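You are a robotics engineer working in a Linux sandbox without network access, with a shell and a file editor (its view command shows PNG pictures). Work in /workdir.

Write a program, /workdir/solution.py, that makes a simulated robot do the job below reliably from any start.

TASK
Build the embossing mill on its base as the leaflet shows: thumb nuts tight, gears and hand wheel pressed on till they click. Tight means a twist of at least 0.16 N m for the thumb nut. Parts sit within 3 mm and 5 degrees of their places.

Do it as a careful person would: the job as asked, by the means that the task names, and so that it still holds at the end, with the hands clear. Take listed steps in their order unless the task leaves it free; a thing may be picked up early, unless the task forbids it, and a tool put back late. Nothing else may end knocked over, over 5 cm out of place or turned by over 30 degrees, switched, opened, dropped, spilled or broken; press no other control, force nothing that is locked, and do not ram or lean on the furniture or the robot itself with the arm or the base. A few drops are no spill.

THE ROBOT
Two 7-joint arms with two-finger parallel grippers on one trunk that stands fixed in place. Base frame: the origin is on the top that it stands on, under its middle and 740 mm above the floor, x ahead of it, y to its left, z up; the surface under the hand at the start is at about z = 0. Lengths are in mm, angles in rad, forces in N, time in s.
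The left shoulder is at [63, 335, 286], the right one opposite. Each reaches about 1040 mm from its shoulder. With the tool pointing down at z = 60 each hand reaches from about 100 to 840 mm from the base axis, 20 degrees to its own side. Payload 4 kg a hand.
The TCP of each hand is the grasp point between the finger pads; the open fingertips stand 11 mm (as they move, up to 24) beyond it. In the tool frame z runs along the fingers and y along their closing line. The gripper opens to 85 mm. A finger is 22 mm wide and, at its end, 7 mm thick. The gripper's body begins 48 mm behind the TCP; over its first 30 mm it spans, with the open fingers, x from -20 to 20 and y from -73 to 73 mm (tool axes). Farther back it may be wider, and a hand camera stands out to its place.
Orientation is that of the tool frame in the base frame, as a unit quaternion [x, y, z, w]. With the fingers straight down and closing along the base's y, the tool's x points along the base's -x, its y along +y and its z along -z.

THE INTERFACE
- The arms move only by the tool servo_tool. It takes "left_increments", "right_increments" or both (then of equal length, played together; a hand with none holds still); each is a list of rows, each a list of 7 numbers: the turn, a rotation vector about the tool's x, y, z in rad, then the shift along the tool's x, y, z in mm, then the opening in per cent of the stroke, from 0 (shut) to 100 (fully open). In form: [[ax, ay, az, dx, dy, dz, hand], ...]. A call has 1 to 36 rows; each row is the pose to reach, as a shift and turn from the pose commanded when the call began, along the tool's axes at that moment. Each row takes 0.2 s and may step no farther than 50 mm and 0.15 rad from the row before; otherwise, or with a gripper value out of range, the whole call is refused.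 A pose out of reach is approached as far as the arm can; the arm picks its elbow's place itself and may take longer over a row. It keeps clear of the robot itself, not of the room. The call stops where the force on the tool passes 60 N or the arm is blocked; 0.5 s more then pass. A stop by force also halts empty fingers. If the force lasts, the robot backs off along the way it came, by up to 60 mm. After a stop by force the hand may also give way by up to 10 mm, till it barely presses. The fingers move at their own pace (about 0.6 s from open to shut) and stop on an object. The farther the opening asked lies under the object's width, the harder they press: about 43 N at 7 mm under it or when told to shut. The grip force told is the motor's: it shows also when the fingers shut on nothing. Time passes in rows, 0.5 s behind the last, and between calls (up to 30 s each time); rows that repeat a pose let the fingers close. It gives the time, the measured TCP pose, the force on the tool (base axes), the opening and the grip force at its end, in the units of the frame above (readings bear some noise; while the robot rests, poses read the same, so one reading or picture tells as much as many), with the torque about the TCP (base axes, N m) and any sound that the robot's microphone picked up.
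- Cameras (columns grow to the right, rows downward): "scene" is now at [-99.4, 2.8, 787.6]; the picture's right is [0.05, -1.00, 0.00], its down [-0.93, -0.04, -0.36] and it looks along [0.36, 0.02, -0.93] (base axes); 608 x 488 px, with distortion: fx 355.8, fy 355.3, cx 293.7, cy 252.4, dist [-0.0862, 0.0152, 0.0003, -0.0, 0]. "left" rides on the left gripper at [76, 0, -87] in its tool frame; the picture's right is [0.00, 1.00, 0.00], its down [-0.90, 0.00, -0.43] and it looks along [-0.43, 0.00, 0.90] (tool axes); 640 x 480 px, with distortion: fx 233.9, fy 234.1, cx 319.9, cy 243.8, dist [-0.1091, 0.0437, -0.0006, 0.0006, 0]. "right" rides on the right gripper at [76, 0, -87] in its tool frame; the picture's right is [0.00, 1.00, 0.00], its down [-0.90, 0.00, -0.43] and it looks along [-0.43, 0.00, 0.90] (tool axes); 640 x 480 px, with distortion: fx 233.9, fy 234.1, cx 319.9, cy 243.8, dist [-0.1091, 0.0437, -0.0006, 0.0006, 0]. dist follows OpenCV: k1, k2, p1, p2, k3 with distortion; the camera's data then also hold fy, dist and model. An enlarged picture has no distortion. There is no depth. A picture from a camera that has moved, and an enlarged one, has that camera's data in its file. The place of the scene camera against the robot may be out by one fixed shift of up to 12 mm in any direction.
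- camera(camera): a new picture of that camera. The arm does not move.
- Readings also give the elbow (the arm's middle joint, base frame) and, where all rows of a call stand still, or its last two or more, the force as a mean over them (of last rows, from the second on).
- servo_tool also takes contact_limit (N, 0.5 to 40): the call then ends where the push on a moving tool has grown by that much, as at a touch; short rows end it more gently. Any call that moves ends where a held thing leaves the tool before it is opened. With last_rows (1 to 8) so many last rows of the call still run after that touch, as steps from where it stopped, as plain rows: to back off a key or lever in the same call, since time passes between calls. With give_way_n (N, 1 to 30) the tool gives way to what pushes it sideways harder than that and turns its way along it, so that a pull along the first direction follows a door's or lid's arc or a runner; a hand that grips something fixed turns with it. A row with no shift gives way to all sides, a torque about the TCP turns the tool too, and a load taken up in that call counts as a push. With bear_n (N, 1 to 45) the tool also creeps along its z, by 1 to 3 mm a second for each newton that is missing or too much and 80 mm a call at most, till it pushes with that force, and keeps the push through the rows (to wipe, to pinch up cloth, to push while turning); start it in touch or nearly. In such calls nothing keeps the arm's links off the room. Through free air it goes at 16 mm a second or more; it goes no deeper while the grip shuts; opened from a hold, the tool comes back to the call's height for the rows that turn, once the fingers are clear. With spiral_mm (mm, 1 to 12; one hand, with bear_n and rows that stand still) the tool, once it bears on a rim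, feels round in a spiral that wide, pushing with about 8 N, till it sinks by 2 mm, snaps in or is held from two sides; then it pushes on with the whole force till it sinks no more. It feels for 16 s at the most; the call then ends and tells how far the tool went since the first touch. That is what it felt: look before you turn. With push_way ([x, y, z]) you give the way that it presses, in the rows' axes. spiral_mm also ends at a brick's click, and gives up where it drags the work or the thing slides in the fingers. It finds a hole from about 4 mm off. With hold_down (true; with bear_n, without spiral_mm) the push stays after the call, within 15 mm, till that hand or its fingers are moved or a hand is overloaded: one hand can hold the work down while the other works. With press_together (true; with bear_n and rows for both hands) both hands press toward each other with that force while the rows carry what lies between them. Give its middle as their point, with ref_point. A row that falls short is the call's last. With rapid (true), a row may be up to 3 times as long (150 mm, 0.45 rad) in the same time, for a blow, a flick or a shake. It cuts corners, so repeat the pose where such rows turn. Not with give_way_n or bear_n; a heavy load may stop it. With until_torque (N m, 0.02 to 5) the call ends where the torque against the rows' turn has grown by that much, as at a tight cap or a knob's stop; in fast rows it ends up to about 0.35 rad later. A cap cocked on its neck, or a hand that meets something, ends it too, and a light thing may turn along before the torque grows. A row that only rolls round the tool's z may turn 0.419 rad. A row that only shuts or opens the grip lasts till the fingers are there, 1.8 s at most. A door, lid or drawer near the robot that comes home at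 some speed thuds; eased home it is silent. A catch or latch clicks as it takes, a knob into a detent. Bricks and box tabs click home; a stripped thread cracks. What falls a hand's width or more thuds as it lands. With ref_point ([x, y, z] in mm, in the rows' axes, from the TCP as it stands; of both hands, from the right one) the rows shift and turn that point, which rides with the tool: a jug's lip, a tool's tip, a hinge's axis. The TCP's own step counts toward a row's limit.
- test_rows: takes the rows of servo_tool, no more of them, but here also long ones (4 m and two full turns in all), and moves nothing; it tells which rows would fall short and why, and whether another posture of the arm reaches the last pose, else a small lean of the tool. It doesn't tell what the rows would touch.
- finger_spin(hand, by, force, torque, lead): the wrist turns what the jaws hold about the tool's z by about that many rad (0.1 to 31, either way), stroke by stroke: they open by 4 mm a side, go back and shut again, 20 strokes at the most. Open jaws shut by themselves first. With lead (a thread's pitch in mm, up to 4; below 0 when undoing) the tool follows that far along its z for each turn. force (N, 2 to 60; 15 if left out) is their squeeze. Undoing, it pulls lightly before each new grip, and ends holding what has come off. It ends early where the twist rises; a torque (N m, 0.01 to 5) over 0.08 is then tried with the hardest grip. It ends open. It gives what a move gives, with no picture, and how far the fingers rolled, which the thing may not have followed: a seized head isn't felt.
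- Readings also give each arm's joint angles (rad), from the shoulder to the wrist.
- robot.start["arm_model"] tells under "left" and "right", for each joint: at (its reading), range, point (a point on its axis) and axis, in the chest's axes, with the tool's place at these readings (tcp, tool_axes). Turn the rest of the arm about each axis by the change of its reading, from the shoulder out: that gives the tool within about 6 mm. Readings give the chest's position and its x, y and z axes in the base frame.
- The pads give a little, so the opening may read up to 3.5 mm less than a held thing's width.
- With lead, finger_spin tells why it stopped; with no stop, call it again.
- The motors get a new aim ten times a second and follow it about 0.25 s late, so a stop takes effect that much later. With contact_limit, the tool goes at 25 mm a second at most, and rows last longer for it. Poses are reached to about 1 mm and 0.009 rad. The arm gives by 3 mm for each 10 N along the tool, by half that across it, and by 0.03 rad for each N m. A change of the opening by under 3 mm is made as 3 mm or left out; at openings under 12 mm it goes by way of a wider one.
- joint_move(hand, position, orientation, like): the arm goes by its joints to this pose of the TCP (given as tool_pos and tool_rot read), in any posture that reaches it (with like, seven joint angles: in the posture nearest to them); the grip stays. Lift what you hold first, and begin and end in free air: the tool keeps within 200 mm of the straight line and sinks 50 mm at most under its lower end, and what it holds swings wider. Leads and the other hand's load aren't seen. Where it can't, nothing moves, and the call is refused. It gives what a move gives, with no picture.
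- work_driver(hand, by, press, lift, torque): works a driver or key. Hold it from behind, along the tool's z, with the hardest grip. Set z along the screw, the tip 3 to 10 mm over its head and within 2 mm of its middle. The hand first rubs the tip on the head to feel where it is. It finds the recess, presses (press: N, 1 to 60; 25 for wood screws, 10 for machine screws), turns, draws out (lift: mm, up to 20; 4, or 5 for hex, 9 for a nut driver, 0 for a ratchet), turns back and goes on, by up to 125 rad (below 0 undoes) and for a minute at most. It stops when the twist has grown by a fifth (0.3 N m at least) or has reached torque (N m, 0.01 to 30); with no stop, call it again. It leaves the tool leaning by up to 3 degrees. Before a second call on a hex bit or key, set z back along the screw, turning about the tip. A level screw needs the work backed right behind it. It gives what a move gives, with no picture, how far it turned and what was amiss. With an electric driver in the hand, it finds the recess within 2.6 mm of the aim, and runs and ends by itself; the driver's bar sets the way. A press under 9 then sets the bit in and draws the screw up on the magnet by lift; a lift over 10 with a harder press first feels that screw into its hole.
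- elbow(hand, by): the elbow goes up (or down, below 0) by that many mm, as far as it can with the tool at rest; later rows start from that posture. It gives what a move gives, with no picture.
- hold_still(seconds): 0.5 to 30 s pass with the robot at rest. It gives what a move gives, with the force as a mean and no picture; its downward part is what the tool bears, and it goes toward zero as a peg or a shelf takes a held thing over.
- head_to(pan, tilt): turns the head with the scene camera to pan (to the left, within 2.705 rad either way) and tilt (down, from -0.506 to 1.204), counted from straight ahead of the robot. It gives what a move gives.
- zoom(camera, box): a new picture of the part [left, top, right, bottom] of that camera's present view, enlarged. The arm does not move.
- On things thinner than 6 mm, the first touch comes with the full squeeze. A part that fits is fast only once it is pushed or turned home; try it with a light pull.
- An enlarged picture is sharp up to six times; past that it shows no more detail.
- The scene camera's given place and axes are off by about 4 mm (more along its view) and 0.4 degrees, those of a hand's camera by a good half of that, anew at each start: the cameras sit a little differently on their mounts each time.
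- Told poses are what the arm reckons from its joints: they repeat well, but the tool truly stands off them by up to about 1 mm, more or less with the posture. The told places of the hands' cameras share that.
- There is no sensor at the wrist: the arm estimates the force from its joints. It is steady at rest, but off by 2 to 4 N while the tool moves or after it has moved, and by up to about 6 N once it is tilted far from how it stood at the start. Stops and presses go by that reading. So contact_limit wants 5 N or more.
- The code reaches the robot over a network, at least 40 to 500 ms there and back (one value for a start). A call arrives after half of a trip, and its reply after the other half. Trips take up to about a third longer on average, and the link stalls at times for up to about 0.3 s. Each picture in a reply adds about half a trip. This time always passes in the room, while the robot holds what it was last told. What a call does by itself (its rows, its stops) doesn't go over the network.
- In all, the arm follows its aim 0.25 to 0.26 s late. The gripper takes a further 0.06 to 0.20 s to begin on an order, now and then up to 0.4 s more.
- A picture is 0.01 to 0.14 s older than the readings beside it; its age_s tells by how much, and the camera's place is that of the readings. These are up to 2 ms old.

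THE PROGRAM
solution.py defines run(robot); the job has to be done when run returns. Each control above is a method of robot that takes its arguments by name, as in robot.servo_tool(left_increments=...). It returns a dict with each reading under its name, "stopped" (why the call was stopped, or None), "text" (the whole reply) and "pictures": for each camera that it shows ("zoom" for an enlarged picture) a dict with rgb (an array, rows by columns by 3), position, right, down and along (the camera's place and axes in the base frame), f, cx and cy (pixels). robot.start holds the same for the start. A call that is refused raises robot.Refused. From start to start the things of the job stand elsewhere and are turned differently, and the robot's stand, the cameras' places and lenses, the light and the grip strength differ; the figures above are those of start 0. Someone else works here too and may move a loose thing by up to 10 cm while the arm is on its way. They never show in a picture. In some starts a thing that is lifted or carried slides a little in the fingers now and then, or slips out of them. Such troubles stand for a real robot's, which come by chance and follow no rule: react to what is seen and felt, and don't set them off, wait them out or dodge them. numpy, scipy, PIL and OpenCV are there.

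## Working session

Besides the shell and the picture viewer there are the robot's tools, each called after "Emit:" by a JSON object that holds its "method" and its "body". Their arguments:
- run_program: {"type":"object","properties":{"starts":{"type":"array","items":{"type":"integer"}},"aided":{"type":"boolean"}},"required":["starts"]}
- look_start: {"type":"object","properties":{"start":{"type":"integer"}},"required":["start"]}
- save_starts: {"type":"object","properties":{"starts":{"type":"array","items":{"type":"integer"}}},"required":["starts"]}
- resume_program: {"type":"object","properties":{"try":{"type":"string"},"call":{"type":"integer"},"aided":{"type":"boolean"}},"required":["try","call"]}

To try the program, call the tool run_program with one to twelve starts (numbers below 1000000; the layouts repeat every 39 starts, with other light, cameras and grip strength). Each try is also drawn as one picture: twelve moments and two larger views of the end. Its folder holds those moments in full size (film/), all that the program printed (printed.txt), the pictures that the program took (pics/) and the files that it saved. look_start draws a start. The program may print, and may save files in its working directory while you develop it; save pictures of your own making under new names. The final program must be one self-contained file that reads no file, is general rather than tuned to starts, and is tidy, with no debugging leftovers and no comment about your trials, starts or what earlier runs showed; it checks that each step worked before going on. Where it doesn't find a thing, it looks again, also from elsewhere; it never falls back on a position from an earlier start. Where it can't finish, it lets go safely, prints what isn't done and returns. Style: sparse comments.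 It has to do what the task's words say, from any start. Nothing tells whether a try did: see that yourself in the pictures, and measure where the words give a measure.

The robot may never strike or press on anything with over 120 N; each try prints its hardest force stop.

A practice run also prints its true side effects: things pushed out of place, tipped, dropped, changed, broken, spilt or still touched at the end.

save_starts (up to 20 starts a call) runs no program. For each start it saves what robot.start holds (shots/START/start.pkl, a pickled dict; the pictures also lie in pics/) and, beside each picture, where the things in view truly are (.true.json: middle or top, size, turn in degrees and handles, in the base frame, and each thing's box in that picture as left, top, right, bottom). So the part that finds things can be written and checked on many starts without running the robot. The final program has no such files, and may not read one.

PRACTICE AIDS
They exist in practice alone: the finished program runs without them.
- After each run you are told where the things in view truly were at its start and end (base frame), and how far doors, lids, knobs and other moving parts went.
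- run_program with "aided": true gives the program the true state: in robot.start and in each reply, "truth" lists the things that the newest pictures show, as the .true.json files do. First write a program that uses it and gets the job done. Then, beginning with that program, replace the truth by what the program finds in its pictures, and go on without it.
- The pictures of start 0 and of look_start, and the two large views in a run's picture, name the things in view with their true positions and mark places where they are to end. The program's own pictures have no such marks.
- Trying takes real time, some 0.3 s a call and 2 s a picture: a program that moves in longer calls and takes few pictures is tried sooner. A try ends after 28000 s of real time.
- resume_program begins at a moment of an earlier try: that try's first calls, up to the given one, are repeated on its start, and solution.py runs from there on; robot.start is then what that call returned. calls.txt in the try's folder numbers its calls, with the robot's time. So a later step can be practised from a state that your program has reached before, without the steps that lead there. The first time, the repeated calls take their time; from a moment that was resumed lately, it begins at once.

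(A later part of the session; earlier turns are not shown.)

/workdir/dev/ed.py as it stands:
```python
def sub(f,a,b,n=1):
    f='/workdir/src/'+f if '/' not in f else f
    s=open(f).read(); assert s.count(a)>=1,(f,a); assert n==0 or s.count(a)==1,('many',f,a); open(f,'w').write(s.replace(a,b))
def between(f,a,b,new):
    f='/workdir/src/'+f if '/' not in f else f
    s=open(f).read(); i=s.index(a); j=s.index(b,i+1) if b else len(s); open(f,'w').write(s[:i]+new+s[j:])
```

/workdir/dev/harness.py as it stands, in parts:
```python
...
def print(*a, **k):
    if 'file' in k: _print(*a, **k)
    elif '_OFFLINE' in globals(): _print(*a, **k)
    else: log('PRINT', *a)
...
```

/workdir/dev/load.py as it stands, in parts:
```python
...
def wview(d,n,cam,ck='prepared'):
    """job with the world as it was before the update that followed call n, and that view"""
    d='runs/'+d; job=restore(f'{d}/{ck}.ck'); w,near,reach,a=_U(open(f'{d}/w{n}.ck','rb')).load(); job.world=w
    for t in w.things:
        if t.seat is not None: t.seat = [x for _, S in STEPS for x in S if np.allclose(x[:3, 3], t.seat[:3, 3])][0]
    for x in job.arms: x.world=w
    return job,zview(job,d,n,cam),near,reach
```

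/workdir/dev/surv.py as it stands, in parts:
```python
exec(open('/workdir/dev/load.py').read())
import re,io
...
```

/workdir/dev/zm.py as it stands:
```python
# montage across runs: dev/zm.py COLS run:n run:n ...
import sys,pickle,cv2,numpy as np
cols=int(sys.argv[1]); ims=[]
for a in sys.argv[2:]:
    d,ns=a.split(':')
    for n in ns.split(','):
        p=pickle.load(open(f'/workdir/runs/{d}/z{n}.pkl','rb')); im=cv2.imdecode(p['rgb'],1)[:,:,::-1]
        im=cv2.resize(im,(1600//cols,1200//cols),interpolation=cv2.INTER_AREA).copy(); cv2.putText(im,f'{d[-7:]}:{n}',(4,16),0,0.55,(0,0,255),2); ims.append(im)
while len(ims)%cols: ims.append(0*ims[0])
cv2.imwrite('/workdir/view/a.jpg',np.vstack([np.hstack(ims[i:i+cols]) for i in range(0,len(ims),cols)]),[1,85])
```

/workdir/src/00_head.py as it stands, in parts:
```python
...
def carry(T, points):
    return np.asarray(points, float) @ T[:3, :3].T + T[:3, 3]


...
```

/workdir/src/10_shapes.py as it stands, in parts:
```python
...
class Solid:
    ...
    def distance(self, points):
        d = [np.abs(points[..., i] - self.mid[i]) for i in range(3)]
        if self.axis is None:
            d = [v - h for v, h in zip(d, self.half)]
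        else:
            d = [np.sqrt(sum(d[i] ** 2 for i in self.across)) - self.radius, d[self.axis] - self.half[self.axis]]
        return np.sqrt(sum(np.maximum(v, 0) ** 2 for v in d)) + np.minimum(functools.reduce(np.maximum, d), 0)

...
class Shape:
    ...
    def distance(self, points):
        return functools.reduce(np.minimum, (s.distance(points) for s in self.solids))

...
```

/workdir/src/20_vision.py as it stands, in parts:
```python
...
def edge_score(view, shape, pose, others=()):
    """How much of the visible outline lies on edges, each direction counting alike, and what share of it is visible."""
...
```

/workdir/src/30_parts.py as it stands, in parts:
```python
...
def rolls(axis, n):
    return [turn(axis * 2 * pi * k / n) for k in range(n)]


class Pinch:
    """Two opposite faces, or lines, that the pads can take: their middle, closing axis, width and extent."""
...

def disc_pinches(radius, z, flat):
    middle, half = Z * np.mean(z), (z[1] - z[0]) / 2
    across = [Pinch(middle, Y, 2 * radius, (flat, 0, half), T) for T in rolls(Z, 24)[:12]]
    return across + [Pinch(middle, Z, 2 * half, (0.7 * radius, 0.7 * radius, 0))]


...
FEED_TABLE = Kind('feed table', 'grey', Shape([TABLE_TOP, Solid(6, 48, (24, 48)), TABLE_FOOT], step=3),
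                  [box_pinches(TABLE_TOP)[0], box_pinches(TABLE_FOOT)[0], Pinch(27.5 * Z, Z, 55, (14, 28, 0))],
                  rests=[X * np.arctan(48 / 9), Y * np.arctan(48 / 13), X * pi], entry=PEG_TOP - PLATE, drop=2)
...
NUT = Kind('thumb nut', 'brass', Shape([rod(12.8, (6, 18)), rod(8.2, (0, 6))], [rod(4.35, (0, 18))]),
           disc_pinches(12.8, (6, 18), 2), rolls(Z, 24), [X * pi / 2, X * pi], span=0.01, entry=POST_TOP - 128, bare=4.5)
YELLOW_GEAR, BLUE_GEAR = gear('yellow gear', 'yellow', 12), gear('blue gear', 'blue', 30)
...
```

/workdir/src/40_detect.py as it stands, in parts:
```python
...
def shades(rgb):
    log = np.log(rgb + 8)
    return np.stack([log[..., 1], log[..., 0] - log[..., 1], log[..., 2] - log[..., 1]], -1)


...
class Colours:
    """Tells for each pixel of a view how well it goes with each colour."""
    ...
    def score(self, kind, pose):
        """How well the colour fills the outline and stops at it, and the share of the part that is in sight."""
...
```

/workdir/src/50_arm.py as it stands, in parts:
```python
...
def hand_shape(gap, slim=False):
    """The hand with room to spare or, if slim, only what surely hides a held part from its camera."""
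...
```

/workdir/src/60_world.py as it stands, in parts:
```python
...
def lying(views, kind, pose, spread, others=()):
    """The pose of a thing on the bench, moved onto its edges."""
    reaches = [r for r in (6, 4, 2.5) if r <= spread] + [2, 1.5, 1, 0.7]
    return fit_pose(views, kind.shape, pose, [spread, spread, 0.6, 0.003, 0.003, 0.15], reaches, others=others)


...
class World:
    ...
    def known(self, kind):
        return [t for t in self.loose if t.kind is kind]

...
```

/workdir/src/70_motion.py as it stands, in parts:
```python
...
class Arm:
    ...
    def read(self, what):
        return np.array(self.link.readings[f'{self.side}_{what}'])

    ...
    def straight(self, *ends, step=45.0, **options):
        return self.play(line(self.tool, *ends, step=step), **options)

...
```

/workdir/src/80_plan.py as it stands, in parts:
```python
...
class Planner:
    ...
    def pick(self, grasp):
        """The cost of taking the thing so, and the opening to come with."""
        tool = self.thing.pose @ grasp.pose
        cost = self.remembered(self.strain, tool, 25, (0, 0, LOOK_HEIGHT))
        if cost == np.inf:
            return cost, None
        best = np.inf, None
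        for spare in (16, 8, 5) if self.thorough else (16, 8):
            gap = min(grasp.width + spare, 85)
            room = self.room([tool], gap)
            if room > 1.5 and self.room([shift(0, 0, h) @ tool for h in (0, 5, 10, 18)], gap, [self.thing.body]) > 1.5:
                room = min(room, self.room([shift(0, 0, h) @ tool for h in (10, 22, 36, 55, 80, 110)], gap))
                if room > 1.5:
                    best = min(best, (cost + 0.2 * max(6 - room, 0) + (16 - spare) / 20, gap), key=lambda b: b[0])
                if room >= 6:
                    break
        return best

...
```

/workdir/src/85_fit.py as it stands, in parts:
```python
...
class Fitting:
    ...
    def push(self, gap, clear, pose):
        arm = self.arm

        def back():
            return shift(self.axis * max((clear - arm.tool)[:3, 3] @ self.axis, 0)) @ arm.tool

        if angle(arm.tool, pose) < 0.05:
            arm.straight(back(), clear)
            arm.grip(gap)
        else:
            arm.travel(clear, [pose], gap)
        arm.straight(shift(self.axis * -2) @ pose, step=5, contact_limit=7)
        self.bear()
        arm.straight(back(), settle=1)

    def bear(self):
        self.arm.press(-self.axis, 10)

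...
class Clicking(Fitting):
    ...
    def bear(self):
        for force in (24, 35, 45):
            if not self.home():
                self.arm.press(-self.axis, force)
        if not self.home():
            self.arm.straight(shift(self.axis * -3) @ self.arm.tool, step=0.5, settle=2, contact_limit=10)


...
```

```bash
cd /workdir && dev/l 027_start2 344 358 200; grep -n "HEARD" runs/028_start21/log.txt | cut -c1-60,150-260 | tail; sed -n '620,626p' runs/028_start21/calls.txt | cut -c1-250; dev/l 028_start21 676 760 170 | grep -E "=====|advance|bear_n|HEARD|RESULT"
```

```text
344 offset ('thumb nut', 0.86, ([-0.73, -0.52, 0.05, -0.45, -0.67, -0. ])) (1.6s)
344 RESULT True
344 CKPT p17 call 344
344 ===== 18 yellow gear
344 choose ('yellow gear', 'right', 4.43, 'grasp', ([ -3.01, 1.74, 25.65, 170.75, -45.75, 14.97]), 'tilt', 10, 'open', 56.4, 'rel', 0.0, ([ 0., -83., 94.])) (13.6s)
345 sv right 11 {} [413.4, -453.0, 111.5] gap 56.4 F [0.0, -0.5, 0.5]  
346 update 3 [('yellow gear', 415.3, -455.0, 7.1, 5, 1.65)]
346 choose ('yellow gear', 'right', 3.19, 'grasp', ([ -3.01, 1.74, 25.65, 170.75, -45.75, 14.99]), 'tilt', 10, 'open', 56.4, 'rel', 0.0, ([ 0., -83., 94.])) (10.6s)
347 sv right 2 {} [412.7, -453.2, 42.6] gap 56.4 F [1.3, -0.9, -1.8]  
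348 sv right 1 {'cl': 9} [411.7, -453.3, 26.7] gap 56.4 F [1.8, -0.4, -0.5]  
349 sv right 1 {'cl': 40} [411.8, -453.5, 26.3] gap 38.7 F [0.8, 0.3, -1.0]  
350 sight_load 0.96 moved [ 0.59 -0.22 -0.59] [-0.06 -0.21 -0.1 ] at [ 0.49 -0.16 19.35]
351 sv right 21 {} [298.4, -326.8, 99.2] gap 38.7 F [3.4, -3.5, -6.1]  
352 sight_load 0.88 moved [-0.69 -1.03 -0.15] [-0.01 0.11 0.1 ] at [-0.2 -1.18 19.2 ]
353 sight_seat (([ 1.11, -0.93, -0.01, 0.03, 0.28, 0.18]), 'part', ([ 0.8 , 2.51, 29.75, -0.14, -0.15, -0.4 ])) (1.8s)
354 sv right 3 {} [298.2, -313.6, 96.6] gap 38.7 F [1.4, -5.0, -6.9]  
355 sv right 6 {'cl': 8} [297.4, -298.1, 96.2] gap 38.7 F [2.1, -5.6, -6.2]  
355 advance (True, (0, 5, 4, 8), 'part', ([-0.35, -0.26, 1.04, -0.03, -0.22, 0.3 ])) (17.7s)
356 sv right 1 {'cl': 40} [297.6, -297.3, 96.2] gap 45.6 F [2.2, -5.2, -5.4]  
357 sv right 2 {} [297.6, -326.5, 96.6] gap 45.6 F [1.9, -3.1, -5.7]  
358 offset ('yellow gear', 0.95, ([-0.26, -0.73, 1.13, 0.07, -0.31, 0.09])) (1.8s)
358 RESULT False
358 CKPT p18 call 358
358 ===== 19 blue gear
358 choose ('blue gear', 'right', 5.62, 'grasp', ([ -5.64, 5.64, 26.59, 151.87, -62.91, 39.26]), 'tilt', 29, 'open', 56.4, 'rel', 0.0, ([ 0., -83., 54.])) (15.6s)
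99:[67 164s r456] servo_tool right 12 {} [298.5, -120.0, 214
363:[237 627s r2178] servo_tool left 36 {} [607.8, 198.7, 13t hand): the held thing left the tool; the commanded pose is now the measured one HEARD thud
495:[312 783s r2519] servo_tool right 9 {} [283.1, -48.4, 19
579:[358 860s r2690] servo_tool right 7 {} [291.0, 172.7, 14
728:[443 1219s r3302] servo_tool right 12 {} [324.6, -175.2,
1138:[696 1989s r4630] servo_tool right 3 {'bear_n': 35, 'purr [ 0.  0.  0. -0. -0.  0.]  HEARD snap
1172:[718 2026s r4699] servo_tool right 3 {'bear_n': 24, 'puerr [ 0.  0.  0.  0. -0.  0.]  HEARD snap
620 1879.4 s zoom
621 1880.0 s zoom
622 1881.3 s servo_tool
623 1883.0 s servo_tool
624 1884.0 s servo_tool
625 1885.0 s servo_tool
626 1885.8 s servo_tool
689 advance (True, (0, 5, 4, 8), 'part', ([-0.22, 0.07, -0.46, 0.27, 0.14, 0.01])) (11.2s)
695 sv right 3 {'bear_n': 24, 'push_way': ([0.59, 0.01, 0.81])} [302.2, -308.2, 57.6] gap 16.1 F [1.9, -21.5, 5.6]  
696 sv right 3 {'bear_n': 35, 'push_way': ([ 0.6, -0. , 0.8])} [302.0, -307.3, 58.1] gap 16.4 F [-0.2, -35.7, 6.8]  HEARD snap
698 RESULT True
698 ===== 20 hand wheel
712 advance (True, (0, 5, 4, 8), 'part', ([ 0.4 , -0.34, -0.52, 0.36, 0.08, -0.22])) (9.9s)
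718 sv right 3 {'bear_n': 24, 'push_way': ([ 0.33, -0.01, 0.94])} [291.0, -325.9, 56.0] gap 0.0 F [3.1, -19.8, 8.5]  HEARD snap
720 RESULT True
```

View /workdir/runs/028_start21/film.png

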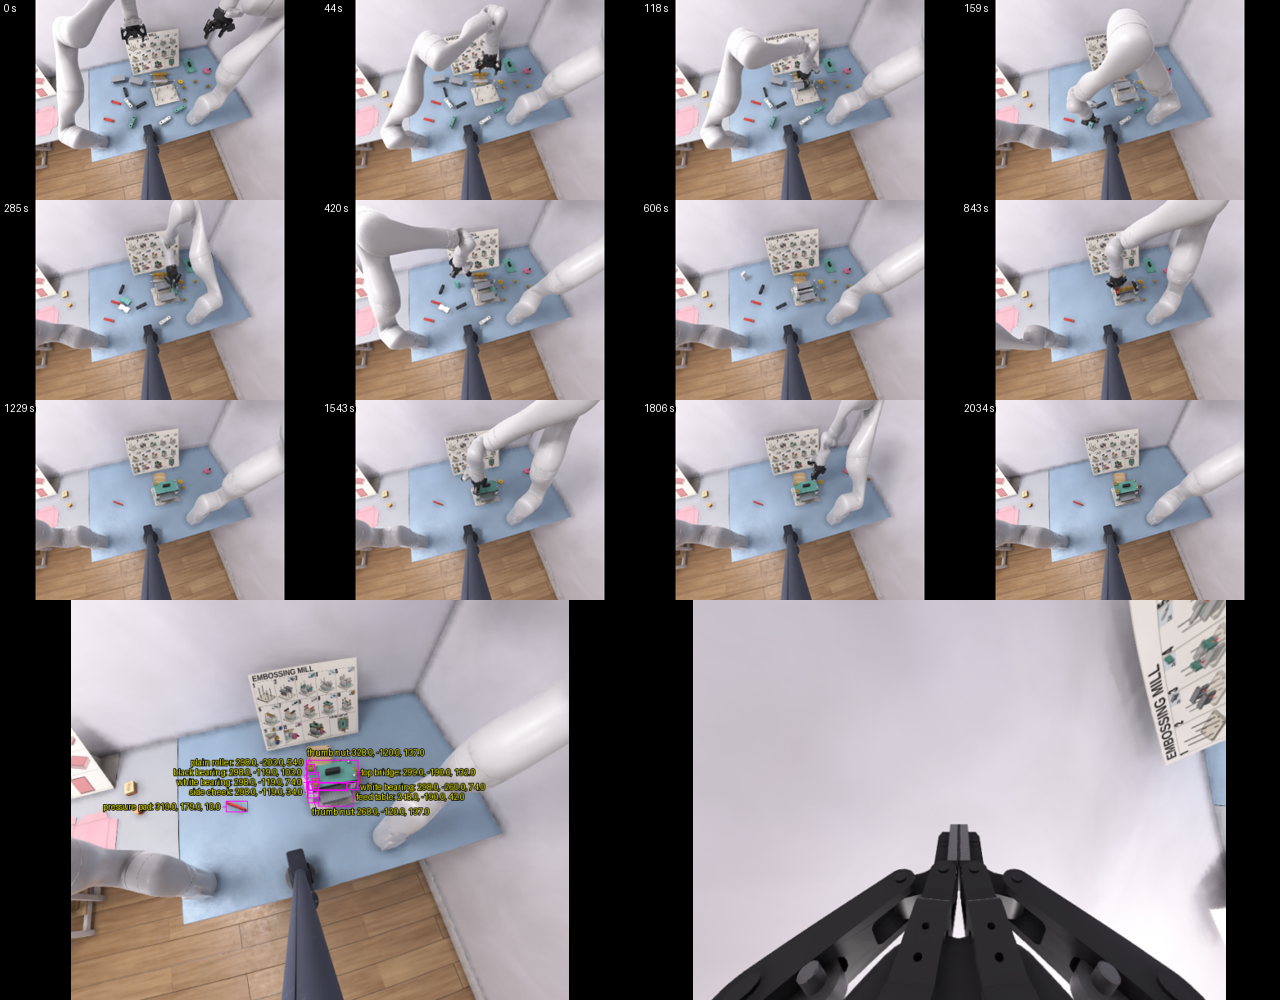

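```bash
cd /workdir && grep "\] zoom" runs/028_start21/log.txt | awk '{print $1,$5}' | tr -d '[' | tr '\n' ' ' | tail -c 300; python3 dev/zm.py 2 028_start21:620,621,686,687
```

```text
555 right 558 right 560 right 562 right 564 right 566 right 568 right 570 right 578 right 581 right 589 right 592 right 596 right 602 right 611 right 614 right 618 right 620 right 621 right 666 right 670 right 677 right 680 right 684 right 686 right 687 right 702 right 706 right 709 right 710 right 
```

View /workdir/view/a.jpg

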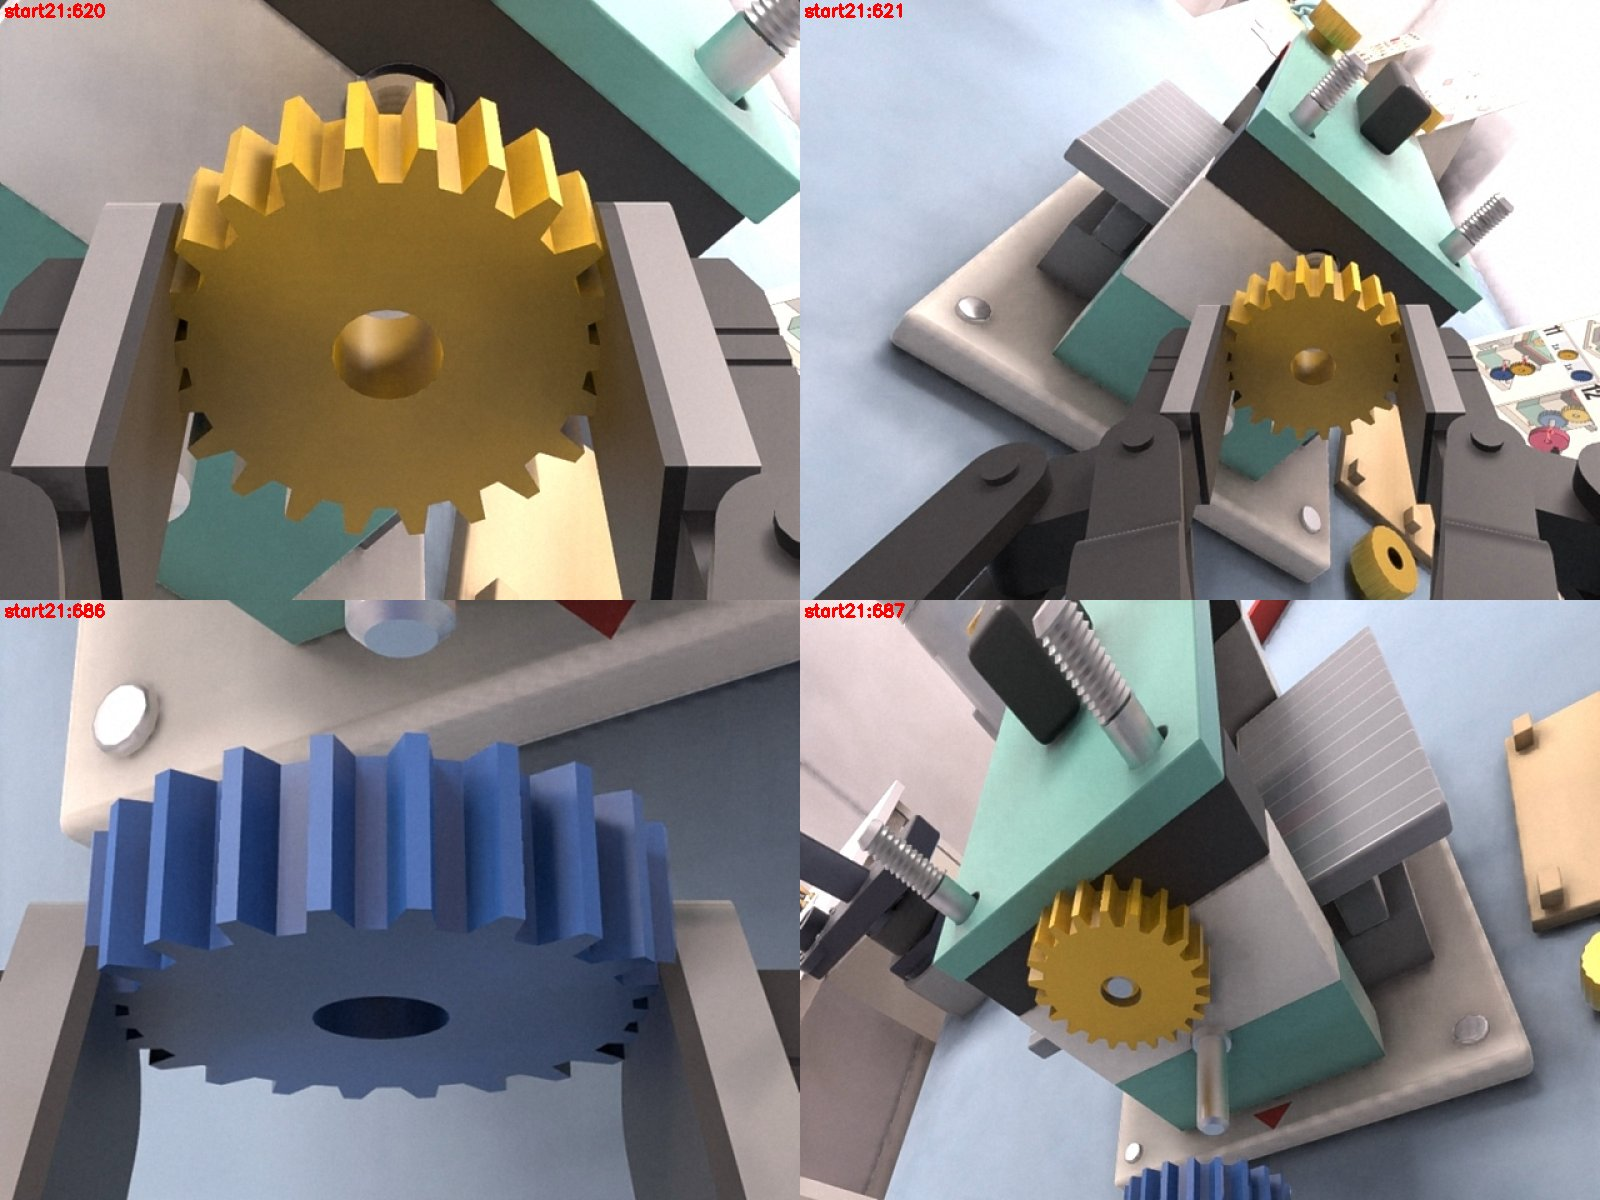

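```bash
cd /workdir && dev/l 028_start21 444 530 200 | grep -v "^[0-9]* sv" ; python3 dev/zm.py 3 028_start21:500,508,510,512,521,523
```

```text
444 PRINT the thumb nut left the fingers; trying again
446 PRINT SEARCH
453 update 4 [('hand wheel', 433.1, -626.7, 20.1, 21, 'r0t0', 1.81), ('thumb nut', 320.0, -359.6, 9.0, 0, 'r0t0', 1.68), ('yellow gear', 382.7, -353.3, 6.1, 20, 'r0t0', 1.65)]
456 update 5 STRAY [('thumb nut', 396.5, -264.2, 12.7, -55, 'r1t90', 1.61), ('thumb nut', 327.3, -120.3, 137.0, 0, 'r0t0', 1.6)]
456 choose ('thumb nut', 'right', 1.68, 'grasp', ([ -0. , -0. , 28.53, -155.88, -90. , -0. ]), 'tilt', 0, 'open', 41.6, 'rel', 0.0, ([-30., 70., 128.])) (1.0s)
459 update 5 [('thumb nut', 327.4, -120.9, 135.9, 0, 'r0t4', 1.36)]
459 choose ('thumb nut', 'right', 0.74, 'grasp', ([ 0.84, -0.23, 29.05, -178.02, 23.44, 4.54]), 'tilt', 2, 'open', 41.6, 'rel', 0.0, ([-30., 70., 128.])) (0.6s)
461 update 4 []
462 update 4 [('thumb nut', 396.5, -263.6, 12.7, -57, 'r1t90', 1.41)]
463 update 5 STRAY [('thumb nut', 396.4, -263.5, 12.7, -56, 'r1t90', 1.42), ('thumb nut', 327.0, -119.3, 136.8, 1, 'r0t17', 1.25)]
463 choose ('thumb nut', 'right', 1.02, 'grasp', ([ 0. , 4.46, 26.79, 118.27, -118.27, 17.43]), 'tilt', 2, 'open', 41.6, 'rel', 0.0, ([-30., 70., 128.])) (0.8s)
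465 update 4 []
466 update 4 [('thumb nut', 396.4, -263.9, 12.8, -54, 'r1t90', 1.68)]
467 update 5 STRAY [('thumb nut', 396.4, -263.9, 12.7, -55, 'r1t90', 1.69), ('thumb nut', 390.5, -257.4, 38.4, -55, 'r1t94', 1.19)]
467 choose ('thumb nut', 'right', 3.58, 'grasp', ([ 12.75, 26.25, 12. , 89. , -15.69, -15.69]), 'tilt', 20, 'open', 28.0, 'rel', 0.0, 'RELOCATE') (8.4s)
470 update 4 [('yellow gear', 380.4, -352.3, 6.8, 20, 'r0t0', 1.66), ('thumb nut', 396.8, -263.8, 12.8, -55, 'r1t90', 1.59)]
471 update 5 [('thumb nut', 317.5, -358.1, 8.7, 0, 'r0t0', 1.66), ('yellow gear', 380.4, -352.4, 6.3, 20, 'r0t0', 1.62), ('thumb nut', 396.4, -263.8, 12.8, -53, 'r1t90', 1.47)]
471 choose ('thumb nut', 'right', 2.56, 'grasp', ([ 2.3 , -2.3 , 30.41, -162.24, 67.2 , 14.2 ]), 'tilt', 10, 'open', 41.6, 'rel', 0.0, ([-30., 70., 128.])) (1.0s)
474 update 5 [('yellow gear', 380.3, -352.6, 6.7, 20, 'r0t0', 1.61), ('thumb nut', 317.7, -357.9, 8.7, 0, 'r0t0', 1.56)]
474 choose ('thumb nut', 'right', 2.53, 'grasp', ([ 2.29, -2.29, 30.36, -162.23, 67.2 , 14.21]), 'tilt', 10, 'open', 41.6, 'rel', 0.0, ([-30., 70., 128.])) (0.9s)
478 sight_load 0.94 moved [-0.35 1.02 -0.36] [ 0.02 0.92 -0.01] at [ 0.12 1.07 21.24]
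480 sight_load 0.92 moved [-0.19 -0.02 0.3 ] [-0. -0.02 0. ] at [-0.07 1.05 21.54]
481 sight_seat (([-0.34, 0.39, 0.38, -0.04, 0.04, -0.15]), 'part', ([ 0.16, -0.08, 32.89, 0.05, -0.19, 0.29])) (0.8s)
483 advance (True, (1.5, 11.0, 3, 6), 'part', ([-0.51, 0.58, 7.49, -0.14, 0.03, -0.05])) (2.8s)
483 PRINT SQUARE [ 3.61 -2.18 30.14 -161.83 67.04 15.47]
488 sight_seat (([-0.89, 1.42, 0.87, 0.1 , -0.05, -0.14]), 'part', ([ 0.24, -0.25, 33.52, 0.18, 0.35, -0.1 ])) (0.7s)
491 pressed 0.0 moment [0.26 0.09 0.06]
492 finger_spin right 0 {'by': 12.566370614359172, 'lead': 1.25, 'torque': 0.24} [268.1, -119.7, 161.9] gap 38.4 F [0.9, -0.8, 2.9]  
493 finger_spin right 0 {'by': 12.566370614359172, 'lead': 1.25, 'torque': 0.24} [267.7, -119.4, 159.7] gap 38.4 F [1.1, -0.6, 1.7]  
494 finger_spin right 0 {'by': 12.566370614359172, 'lead': 1.25, 'torque': 0.24} [267.8, -120.0, 158.0] gap 38.4 F [1.5, -0.5, 2.9]  STOP the twist at the wrist rose to the torque asked for 
495 finger_spin right 0 {'by': 1.5707963267948966, 'lead': 1.25, 'torque': 0.24} [268.0, -119.9, 157.9] gap 38.4 F [2.9, -0.5, 1.9]  STOP the twist at the wrist rose to the torque asked for 
497 offset ('thumb nut', 0.89, ([ 0.09, -0.84, -1.28, 0.98, -0.01, -0. ])) (0.9s)
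497 RESULT True
497 CKPT p16 call 497
497 ===== 17 thumb nut
497 choose ('thumb nut', 'right', 4.22, 'grasp', ([ 4.86, 27.59, 12. , 89.75, -7.85, -7.85]), 'tilt', 10, 'open', 28.0, 'rel', 0.0, 'RELOCATE') (3.6s)
500 update 4 [('yellow gear', 380.4, -352.4, 6.8, 20, 'r0t0', 1.65), ('thumb nut', 396.8, -263.8, 12.8, -56, 'r1t90', 1.59)]
500 choose ('thumb nut', 'right', 2.89, 'grasp', ([ 0. , 26.71, 12. , 90. , -0. , -0. ]), 'tilt', 0, 'open', 28.0, 'rel', 0.0, 'RELOCATE') (2.7s)
503 PRINT the fingers did not close on the thumb nut; trying again
509 update 4 [('yellow gear', 380.0, -352.1, 6.5, 20, 'r0t0', 1.6), ('thumb nut', 393.9, -265.2, 12.8, -56, 'r1t90', 1.53)]
509 choose ('thumb nut', 'right', 4.66, 'grasp', ([ 4.86, 27.59, 12. , -10.68, -122.05, 122.05]), 'tilt', 10, 'open', 28.0, 'rel', 0.0, 'RELOCATE') (3.6s)
512 update 4 [('thumb nut', 393.8, -265.2, 12.8, -55, 'r1t90', 1.55)]
512 choose ('thumb nut', 'right', 3.16, 'grasp', ([ 4.86, 27.59, 12. , -10.68, -122.05, 122.05]), 'tilt', 10, 'open', 28.0, 'rel', 0.0, 'RELOCATE') (3.1s)
515 PRINT the fingers did not close on the thumb nut; trying again
520 update 4 [('yellow gear', 380.1, -352.5, 6.3, 3, 'r0t0', 1.62), ('thumb nut', 392.1, -267.9, 12.7, -56, 'r1t90', 1.37)]
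520 choose ('thumb nut', 'right', 5.87, 'grasp', ([ 4.86, 27.59, 12. , 89.75, -7.85, -7.85]), 'tilt', 10, 'open', 28.0, 'rel', 0.0, 'RELOCATE') (3.5s)
523 update 4 [('yellow gear', 380.3, -352.3, 6.8, 20, 'r0t0', 1.65), ('thumb nut', 392.3, -268.4, 12.8, -56, 'r1t90', 1.6)]
523 choose ('thumb nut', 'right', 4.51, 'grasp', ([ 4.86, 27.59, 12. , 89.75, -7.85, -7.85]), 'tilt', 10, 'open', 28.0, 'rel', 0.0, 'RELOCATE') (4.2s)
526 PRINT the fingers did not close on the thumb nut; trying againTraceback (most recent call last):
  File "/workdir/dev/zm.py", line 7, in <module>
    p=pickle.load(open(f'/workdir/runs/{d}/z{n}.pkl','rb')); im=cv2.imdecode(p['rgb'],1)[:,:,::-1]
                  ~~~~^^^^^^^^^^^^^^^^^^^^^^^^^^^^^^^^^^^^
FileNotFoundError: [Errno 2] No such file or directory: '/workdir/runs/028_start21/z508.pkl'
```

View /workdir/view/a.jpg

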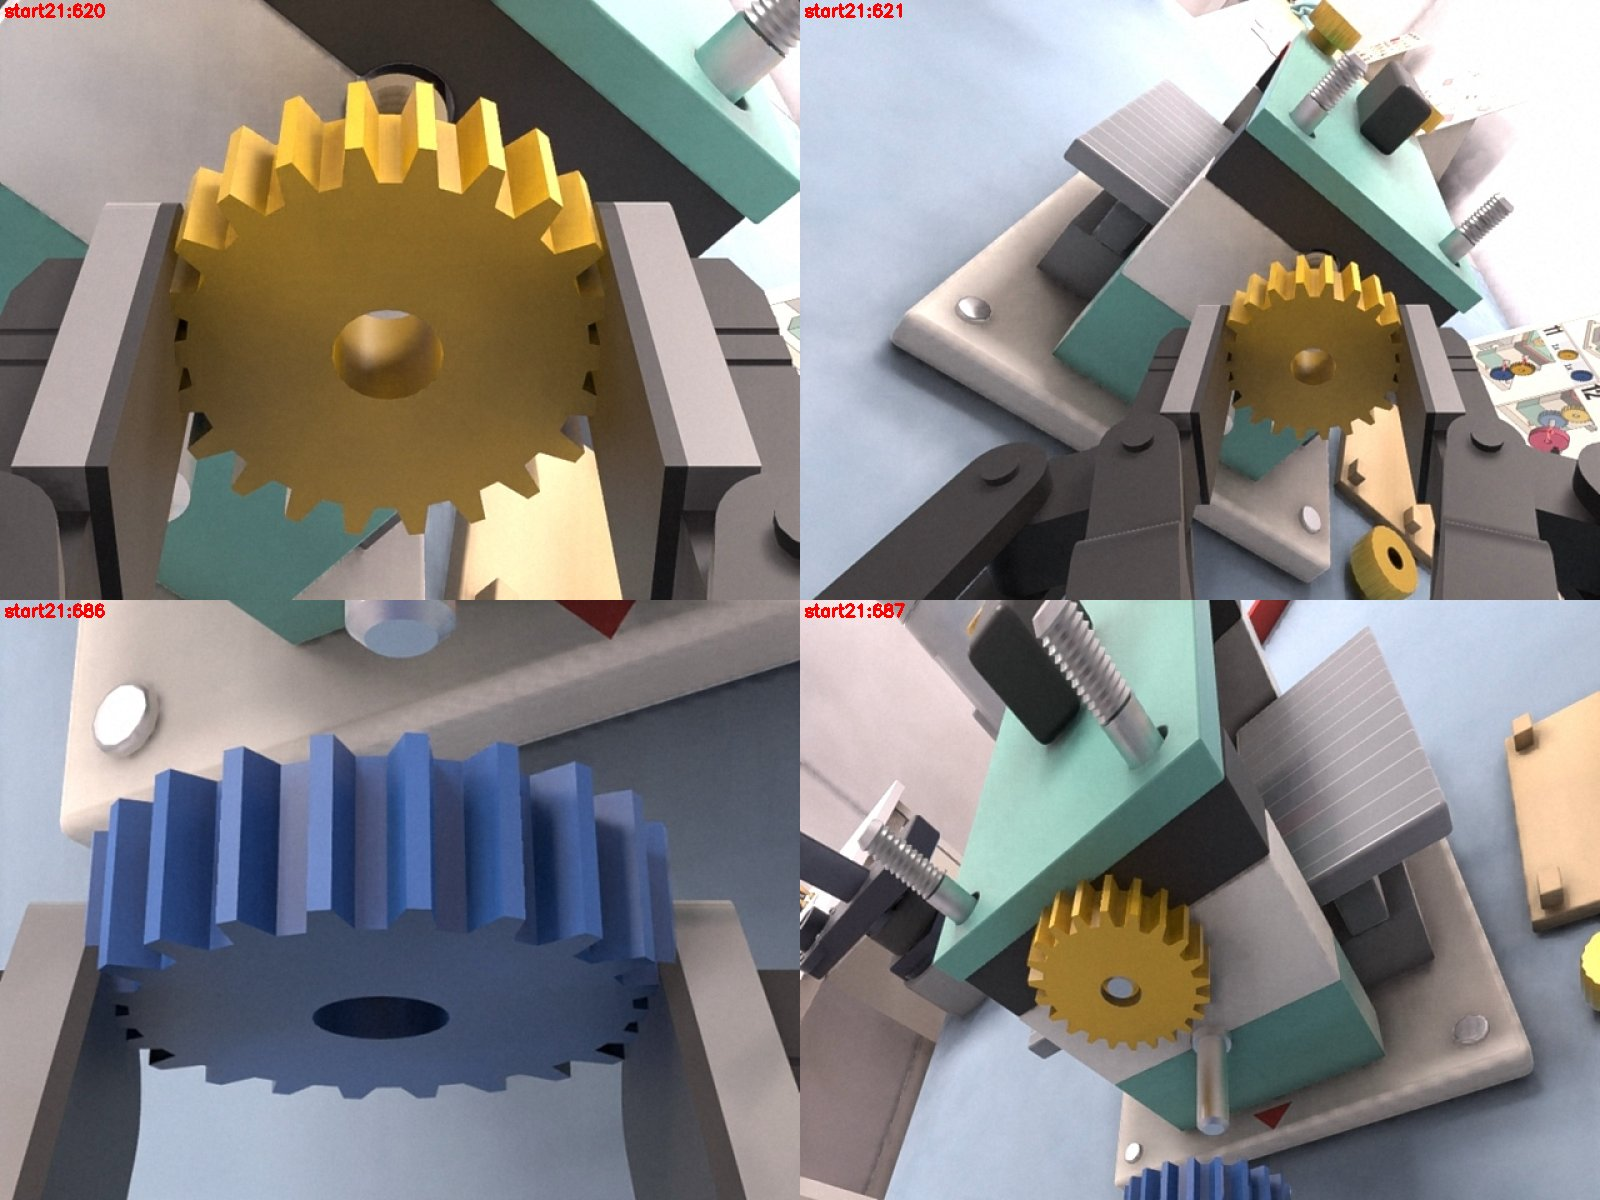

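```bash
cd /workdir
python3 - <<'E'
exec(open('dev/ed.py').read())
sub('30_parts.py','''def disc_pinches(radius, z, flat):
    middle, half = Z * np.mean(z), (z[1] - z[0]) / 2
    across = [Pinch(middle, Y, 2 * radius, (flat, 0, half), T) for T in rolls(Z, 24)[:12]]
    return across + [Pinch(middle, Z, 2 * half, (0.7 * radius, 0.7 * radius, 0))]
''','''def disc_pinches(radius, z, flat, collar=0.0):
    across = [Pinch(Z * np.mean(z), Y, 2 * radius, (flat, 0, np.ptp(z) / 2), T) for T in rolls(Z, 24)[:12]]
    return across + [Pinch(Z * (np.mean(z) - collar / 2), Z, np.ptp(z) + collar, (0.7 * radius, 0.7 * radius, 0))]
''')
sub('30_parts.py','disc_pinches(12.8, (6, 18), 2)','disc_pinches(12.8, (6, 18), 2, 6)')
sub('80_plan.py','''        if cost == np.inf:
            return cost, None
        best = np.inf, None
''','''        best = np.inf, None
        if cost == np.inf or hand_shape(round(grasp.width), True).distance(carry(inv(tool), self.thing.points)).min() < -2:
            return best
''')
sub('85_fit.py','''        self.bear()
        arm.straight(back(), settle=1)
''','''        self.bear()
        for _ in range(3):
            if arm.straight(back(), settle=1, contact_limit=20):
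                break
''')
E
for s in 16 22 26 13 24; do echo "## $s"; awk '/===== 2 /{f=1} f' runs/028_start$s/log.txt | grep -E "PRINT|zoom|update" | sed -e 's/np.float64//g; s/array//g; s/  */ /g' | awk '{ if ($4=="zoom") printf "%s:%s ", $1, $5; else if ($4=="update") {n=split($0,a,"\\(\x27feed table\x27"); printf "U%s", ($6=="STRAY"?"S":""); for(i=2;i<=n;i++){ sub(/\).*/,"",a[i]); printf "(%s)", a[i]}; printf "\n"} else print $0}' | cut -c1-220 | head -24; done
```

```text
## 16
[81:left U(, 506.6, 67.2, 27.2, -180, 'r0t0', 1.37)
[85:left [86 280s r1439] PRINT DROP 27/32 [-40. 2. 172.]
[87 281s r1440] PRINT the feed table left the fingers; trying again
[92:left U
[93:left U
[94:left US(, 298.2, -30.8, 74.4, 90, 'r0t4', 1.07)
[94 288s r1929] PRINT SEARCH
[96:scene [97:scene [98:scene [99:scene [100:scene [101:scene U
[103:right US(, 310.8, -151.6, 118.3, 90, 'r0t2', 1.16)
[105:right US
[107:right US
 def _se2(job, *a): log('PRINT', 'SEARCH'); return _se(job, *a)
## 22
[77:left U
[78:left U
[79:left US
[79 249s r1620] PRINT SEARCH
[81:scene [82:scene [83:scene [84:scene [85:scene [86:scene U
[89:left US(, 313.0, 169.3, 122.1, 90, 'r0t9', 1.1)
[92:left U
[93:left U
[94:left US(, 316.5, 170.0, 65.9, 91, 'r0t18', 1.07)
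[97 419s r2567] PRINT the fingers did not close on the feed table; trying again
[102:left U
[103:left U
[104:left US(, 309.5, 185.4, 78.6, 90, 'r0t25', 1.17)
## 26
[68:left U
[69:left U
[70:left US
[70 260s r2175] PRINT SEARCH
[72:scene [73:scene [74:scene [75:scene [76:scene [77:scene U
[80:left US(, 268.7, 110.5, 112.0, 90, 'r0t1', 1.27)
[83:left U
[84:left U
[85:left US(, 306.5, 62.0, 68.0, -180, 'r0t2', 1.0)
[87:left U
[88:left U
[89:left US(, 265.3, -2.2, 61.4, 90, 'r0t1', 1.19)
[91:left U
[92:left U
 picture = self.link('zoom', camera=self.name, box=np.r_[lo, hi].astype(int))['pictures']['zoom']
## 13
[60:left U(, 358.7, 437.3, 26.8, 112, 'r0t0', 1.62)
[64:left [65 171s r537] PRINT DROP 17/20 [-49. 0. 126.]
[66 173s r538] PRINT the feed table left the fingers; trying again
[71:left U
[72:left U
[73:left US(, 234.8, -0.2, 105.2, 90, 'r0t5', 1.04)
[76:left U
[77:left U
[78:left US(, 271.7, 0.6, 41.5, 90, 'r0t0', 0.91)
[80:left U(, 271.1, 2.0, 41.5, 90, 'r0t0', 1.01)
[81:left U(, 271.3, 2.1, 41.5, 90, 'r0t0', 1.01)
[82:left US(, 271.3, 2.1, 41.5, 90, 'r0t0', 1.01)
[85 333s r1971] PRINT the fingers did not close on the feed table; trying again
[90:left U
 picture = self.link('zoom', camera=self.name, box=np.r_[lo, hi].astype(int))['pictures']['zoom']
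## 24
[75:left U(, 397.4, 241.0, 21.0, -150, 'r2t75', 1.38)
[79:left [81:left [89:left U(, 396.6, 497.8, 52.2, -42, 'r1t79', 1.38)
[93:left [93 304s r1437] PRINT the feed table has slid too far in the fingers; trying again
[98:left U(, 396.1, 495.7, 52.1, -43, 'r1t79', 1.37)
[101:left U
[102:left U
[103:left US
[103 328s r1829] PRINT SEARCH
[105:scene [106:scene [107:scene [108:scene [109:scene [110:scene U
[113:left US(, 284.0, 54.1, 111.1, 90, 'r0t16', 1.01)
[116:left U
[117:left U
[118:left US(, 233.6, 83.2, 127.1, 0, 'r0t26', 0.96)
[120:left U
[121:left U
[122:left US(, 283.0, 31.3, 59.0, 89, 'r0t19', 1.01)
```

```bash
cd /workdir && python3 dev/zm.py 4 028_start16:93,103,105,97 028_start22:78,89,93,82 028_start26:69,80,84,73 028_start24:98,101,102,93
```

```text
(no output)
```

View /workdir/view/a.jpg

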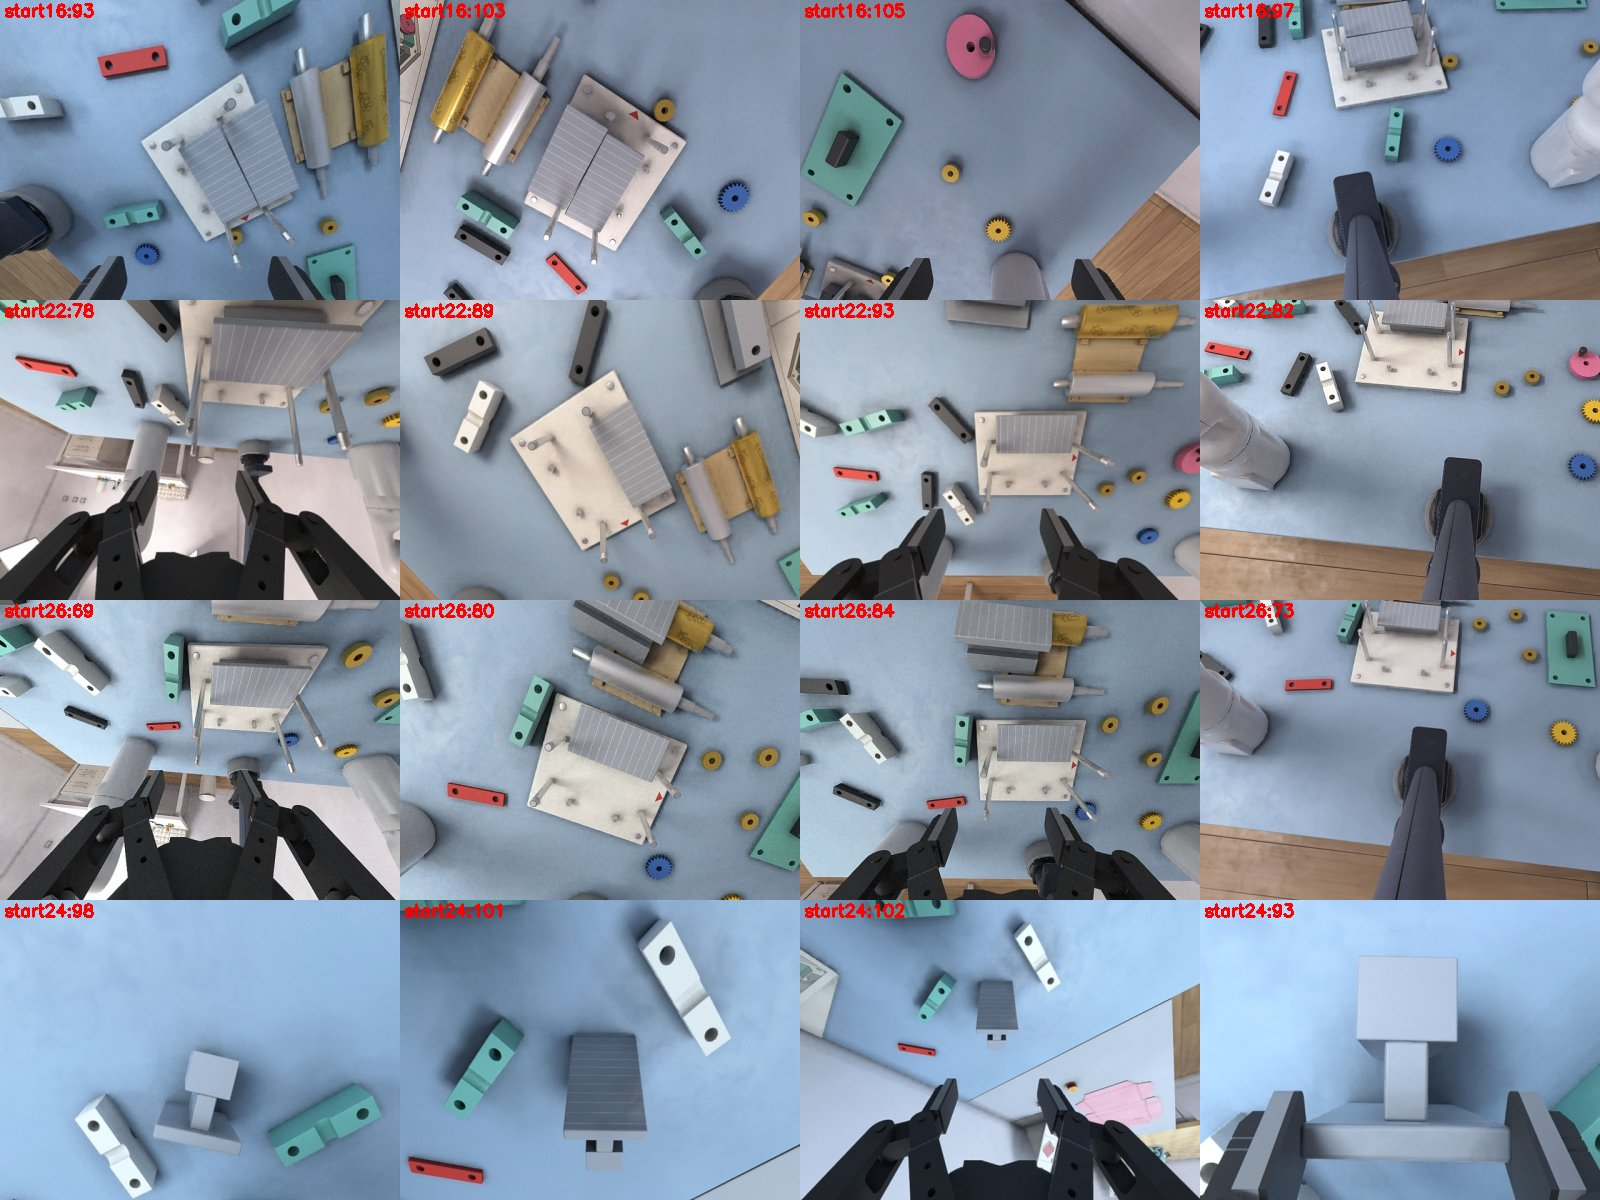

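```bash
cd /workdir && export OMP_NUM_THREADS=1 && cat > /tmp/t.py <<'E'
exec(open('/workdir/dev/load.py').read())
ims=[]
for d,n,cam in (('028_start24',101,'left'),('028_start24',102,'left'),('028_start22',89,'left'),('028_start16',103,'right'),('028_start26',80,'left'),('028_start16',93,'left')):
    job,v,near,reach=wview(d,n,cam); w=job.world
    c=Colours(v,functools.partial(w.over_bench,margin=8))
    for t in w.known(FEED_TABLE):
        p=lying([v],FEED_TABLE,t.pose,4); print(d,n,t.middle,c.score(FEED_TABLE,p),edge_score(v,FEED_TABLE.shape,p))
    ims.append(np.hstack([v.image[:,:,::-1].astype(np.uint8),cv2.cvtColor(np.uint8(255*c.fits['grey']),cv2.COLOR_GRAY2BGR)]))
    if n==101:
        sh=shades(v.image); b=np.median(sh[300:400,450:600].reshape(-1,3),0); print(sh[290,330]-b, sh[240,330]-b, sh[350,330]-b, sh[415,325]-b)
im=np.vstack([np.hstack(ims[i:i+2]) for i in (0,2,4)]); cv2.imwrite('/workdir/view/a.jpg',cv2.resize(im,None,fx=.62,fy=.62,interpolation=cv2.INTER_AREA))
E
python3 /tmp/t.py
```

```text
028_start24 101 [396.12 495.67  52.1 ] (np.float32(0.3929706), np.float32(1.0)) (np.float64(0.6500113352256457), 1.0)
[-0.63  0.03  0.01] [-0.64  0.    0.03] [-0.64  0.04  0.  ] [-0.09  0.08 -0.05]
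```

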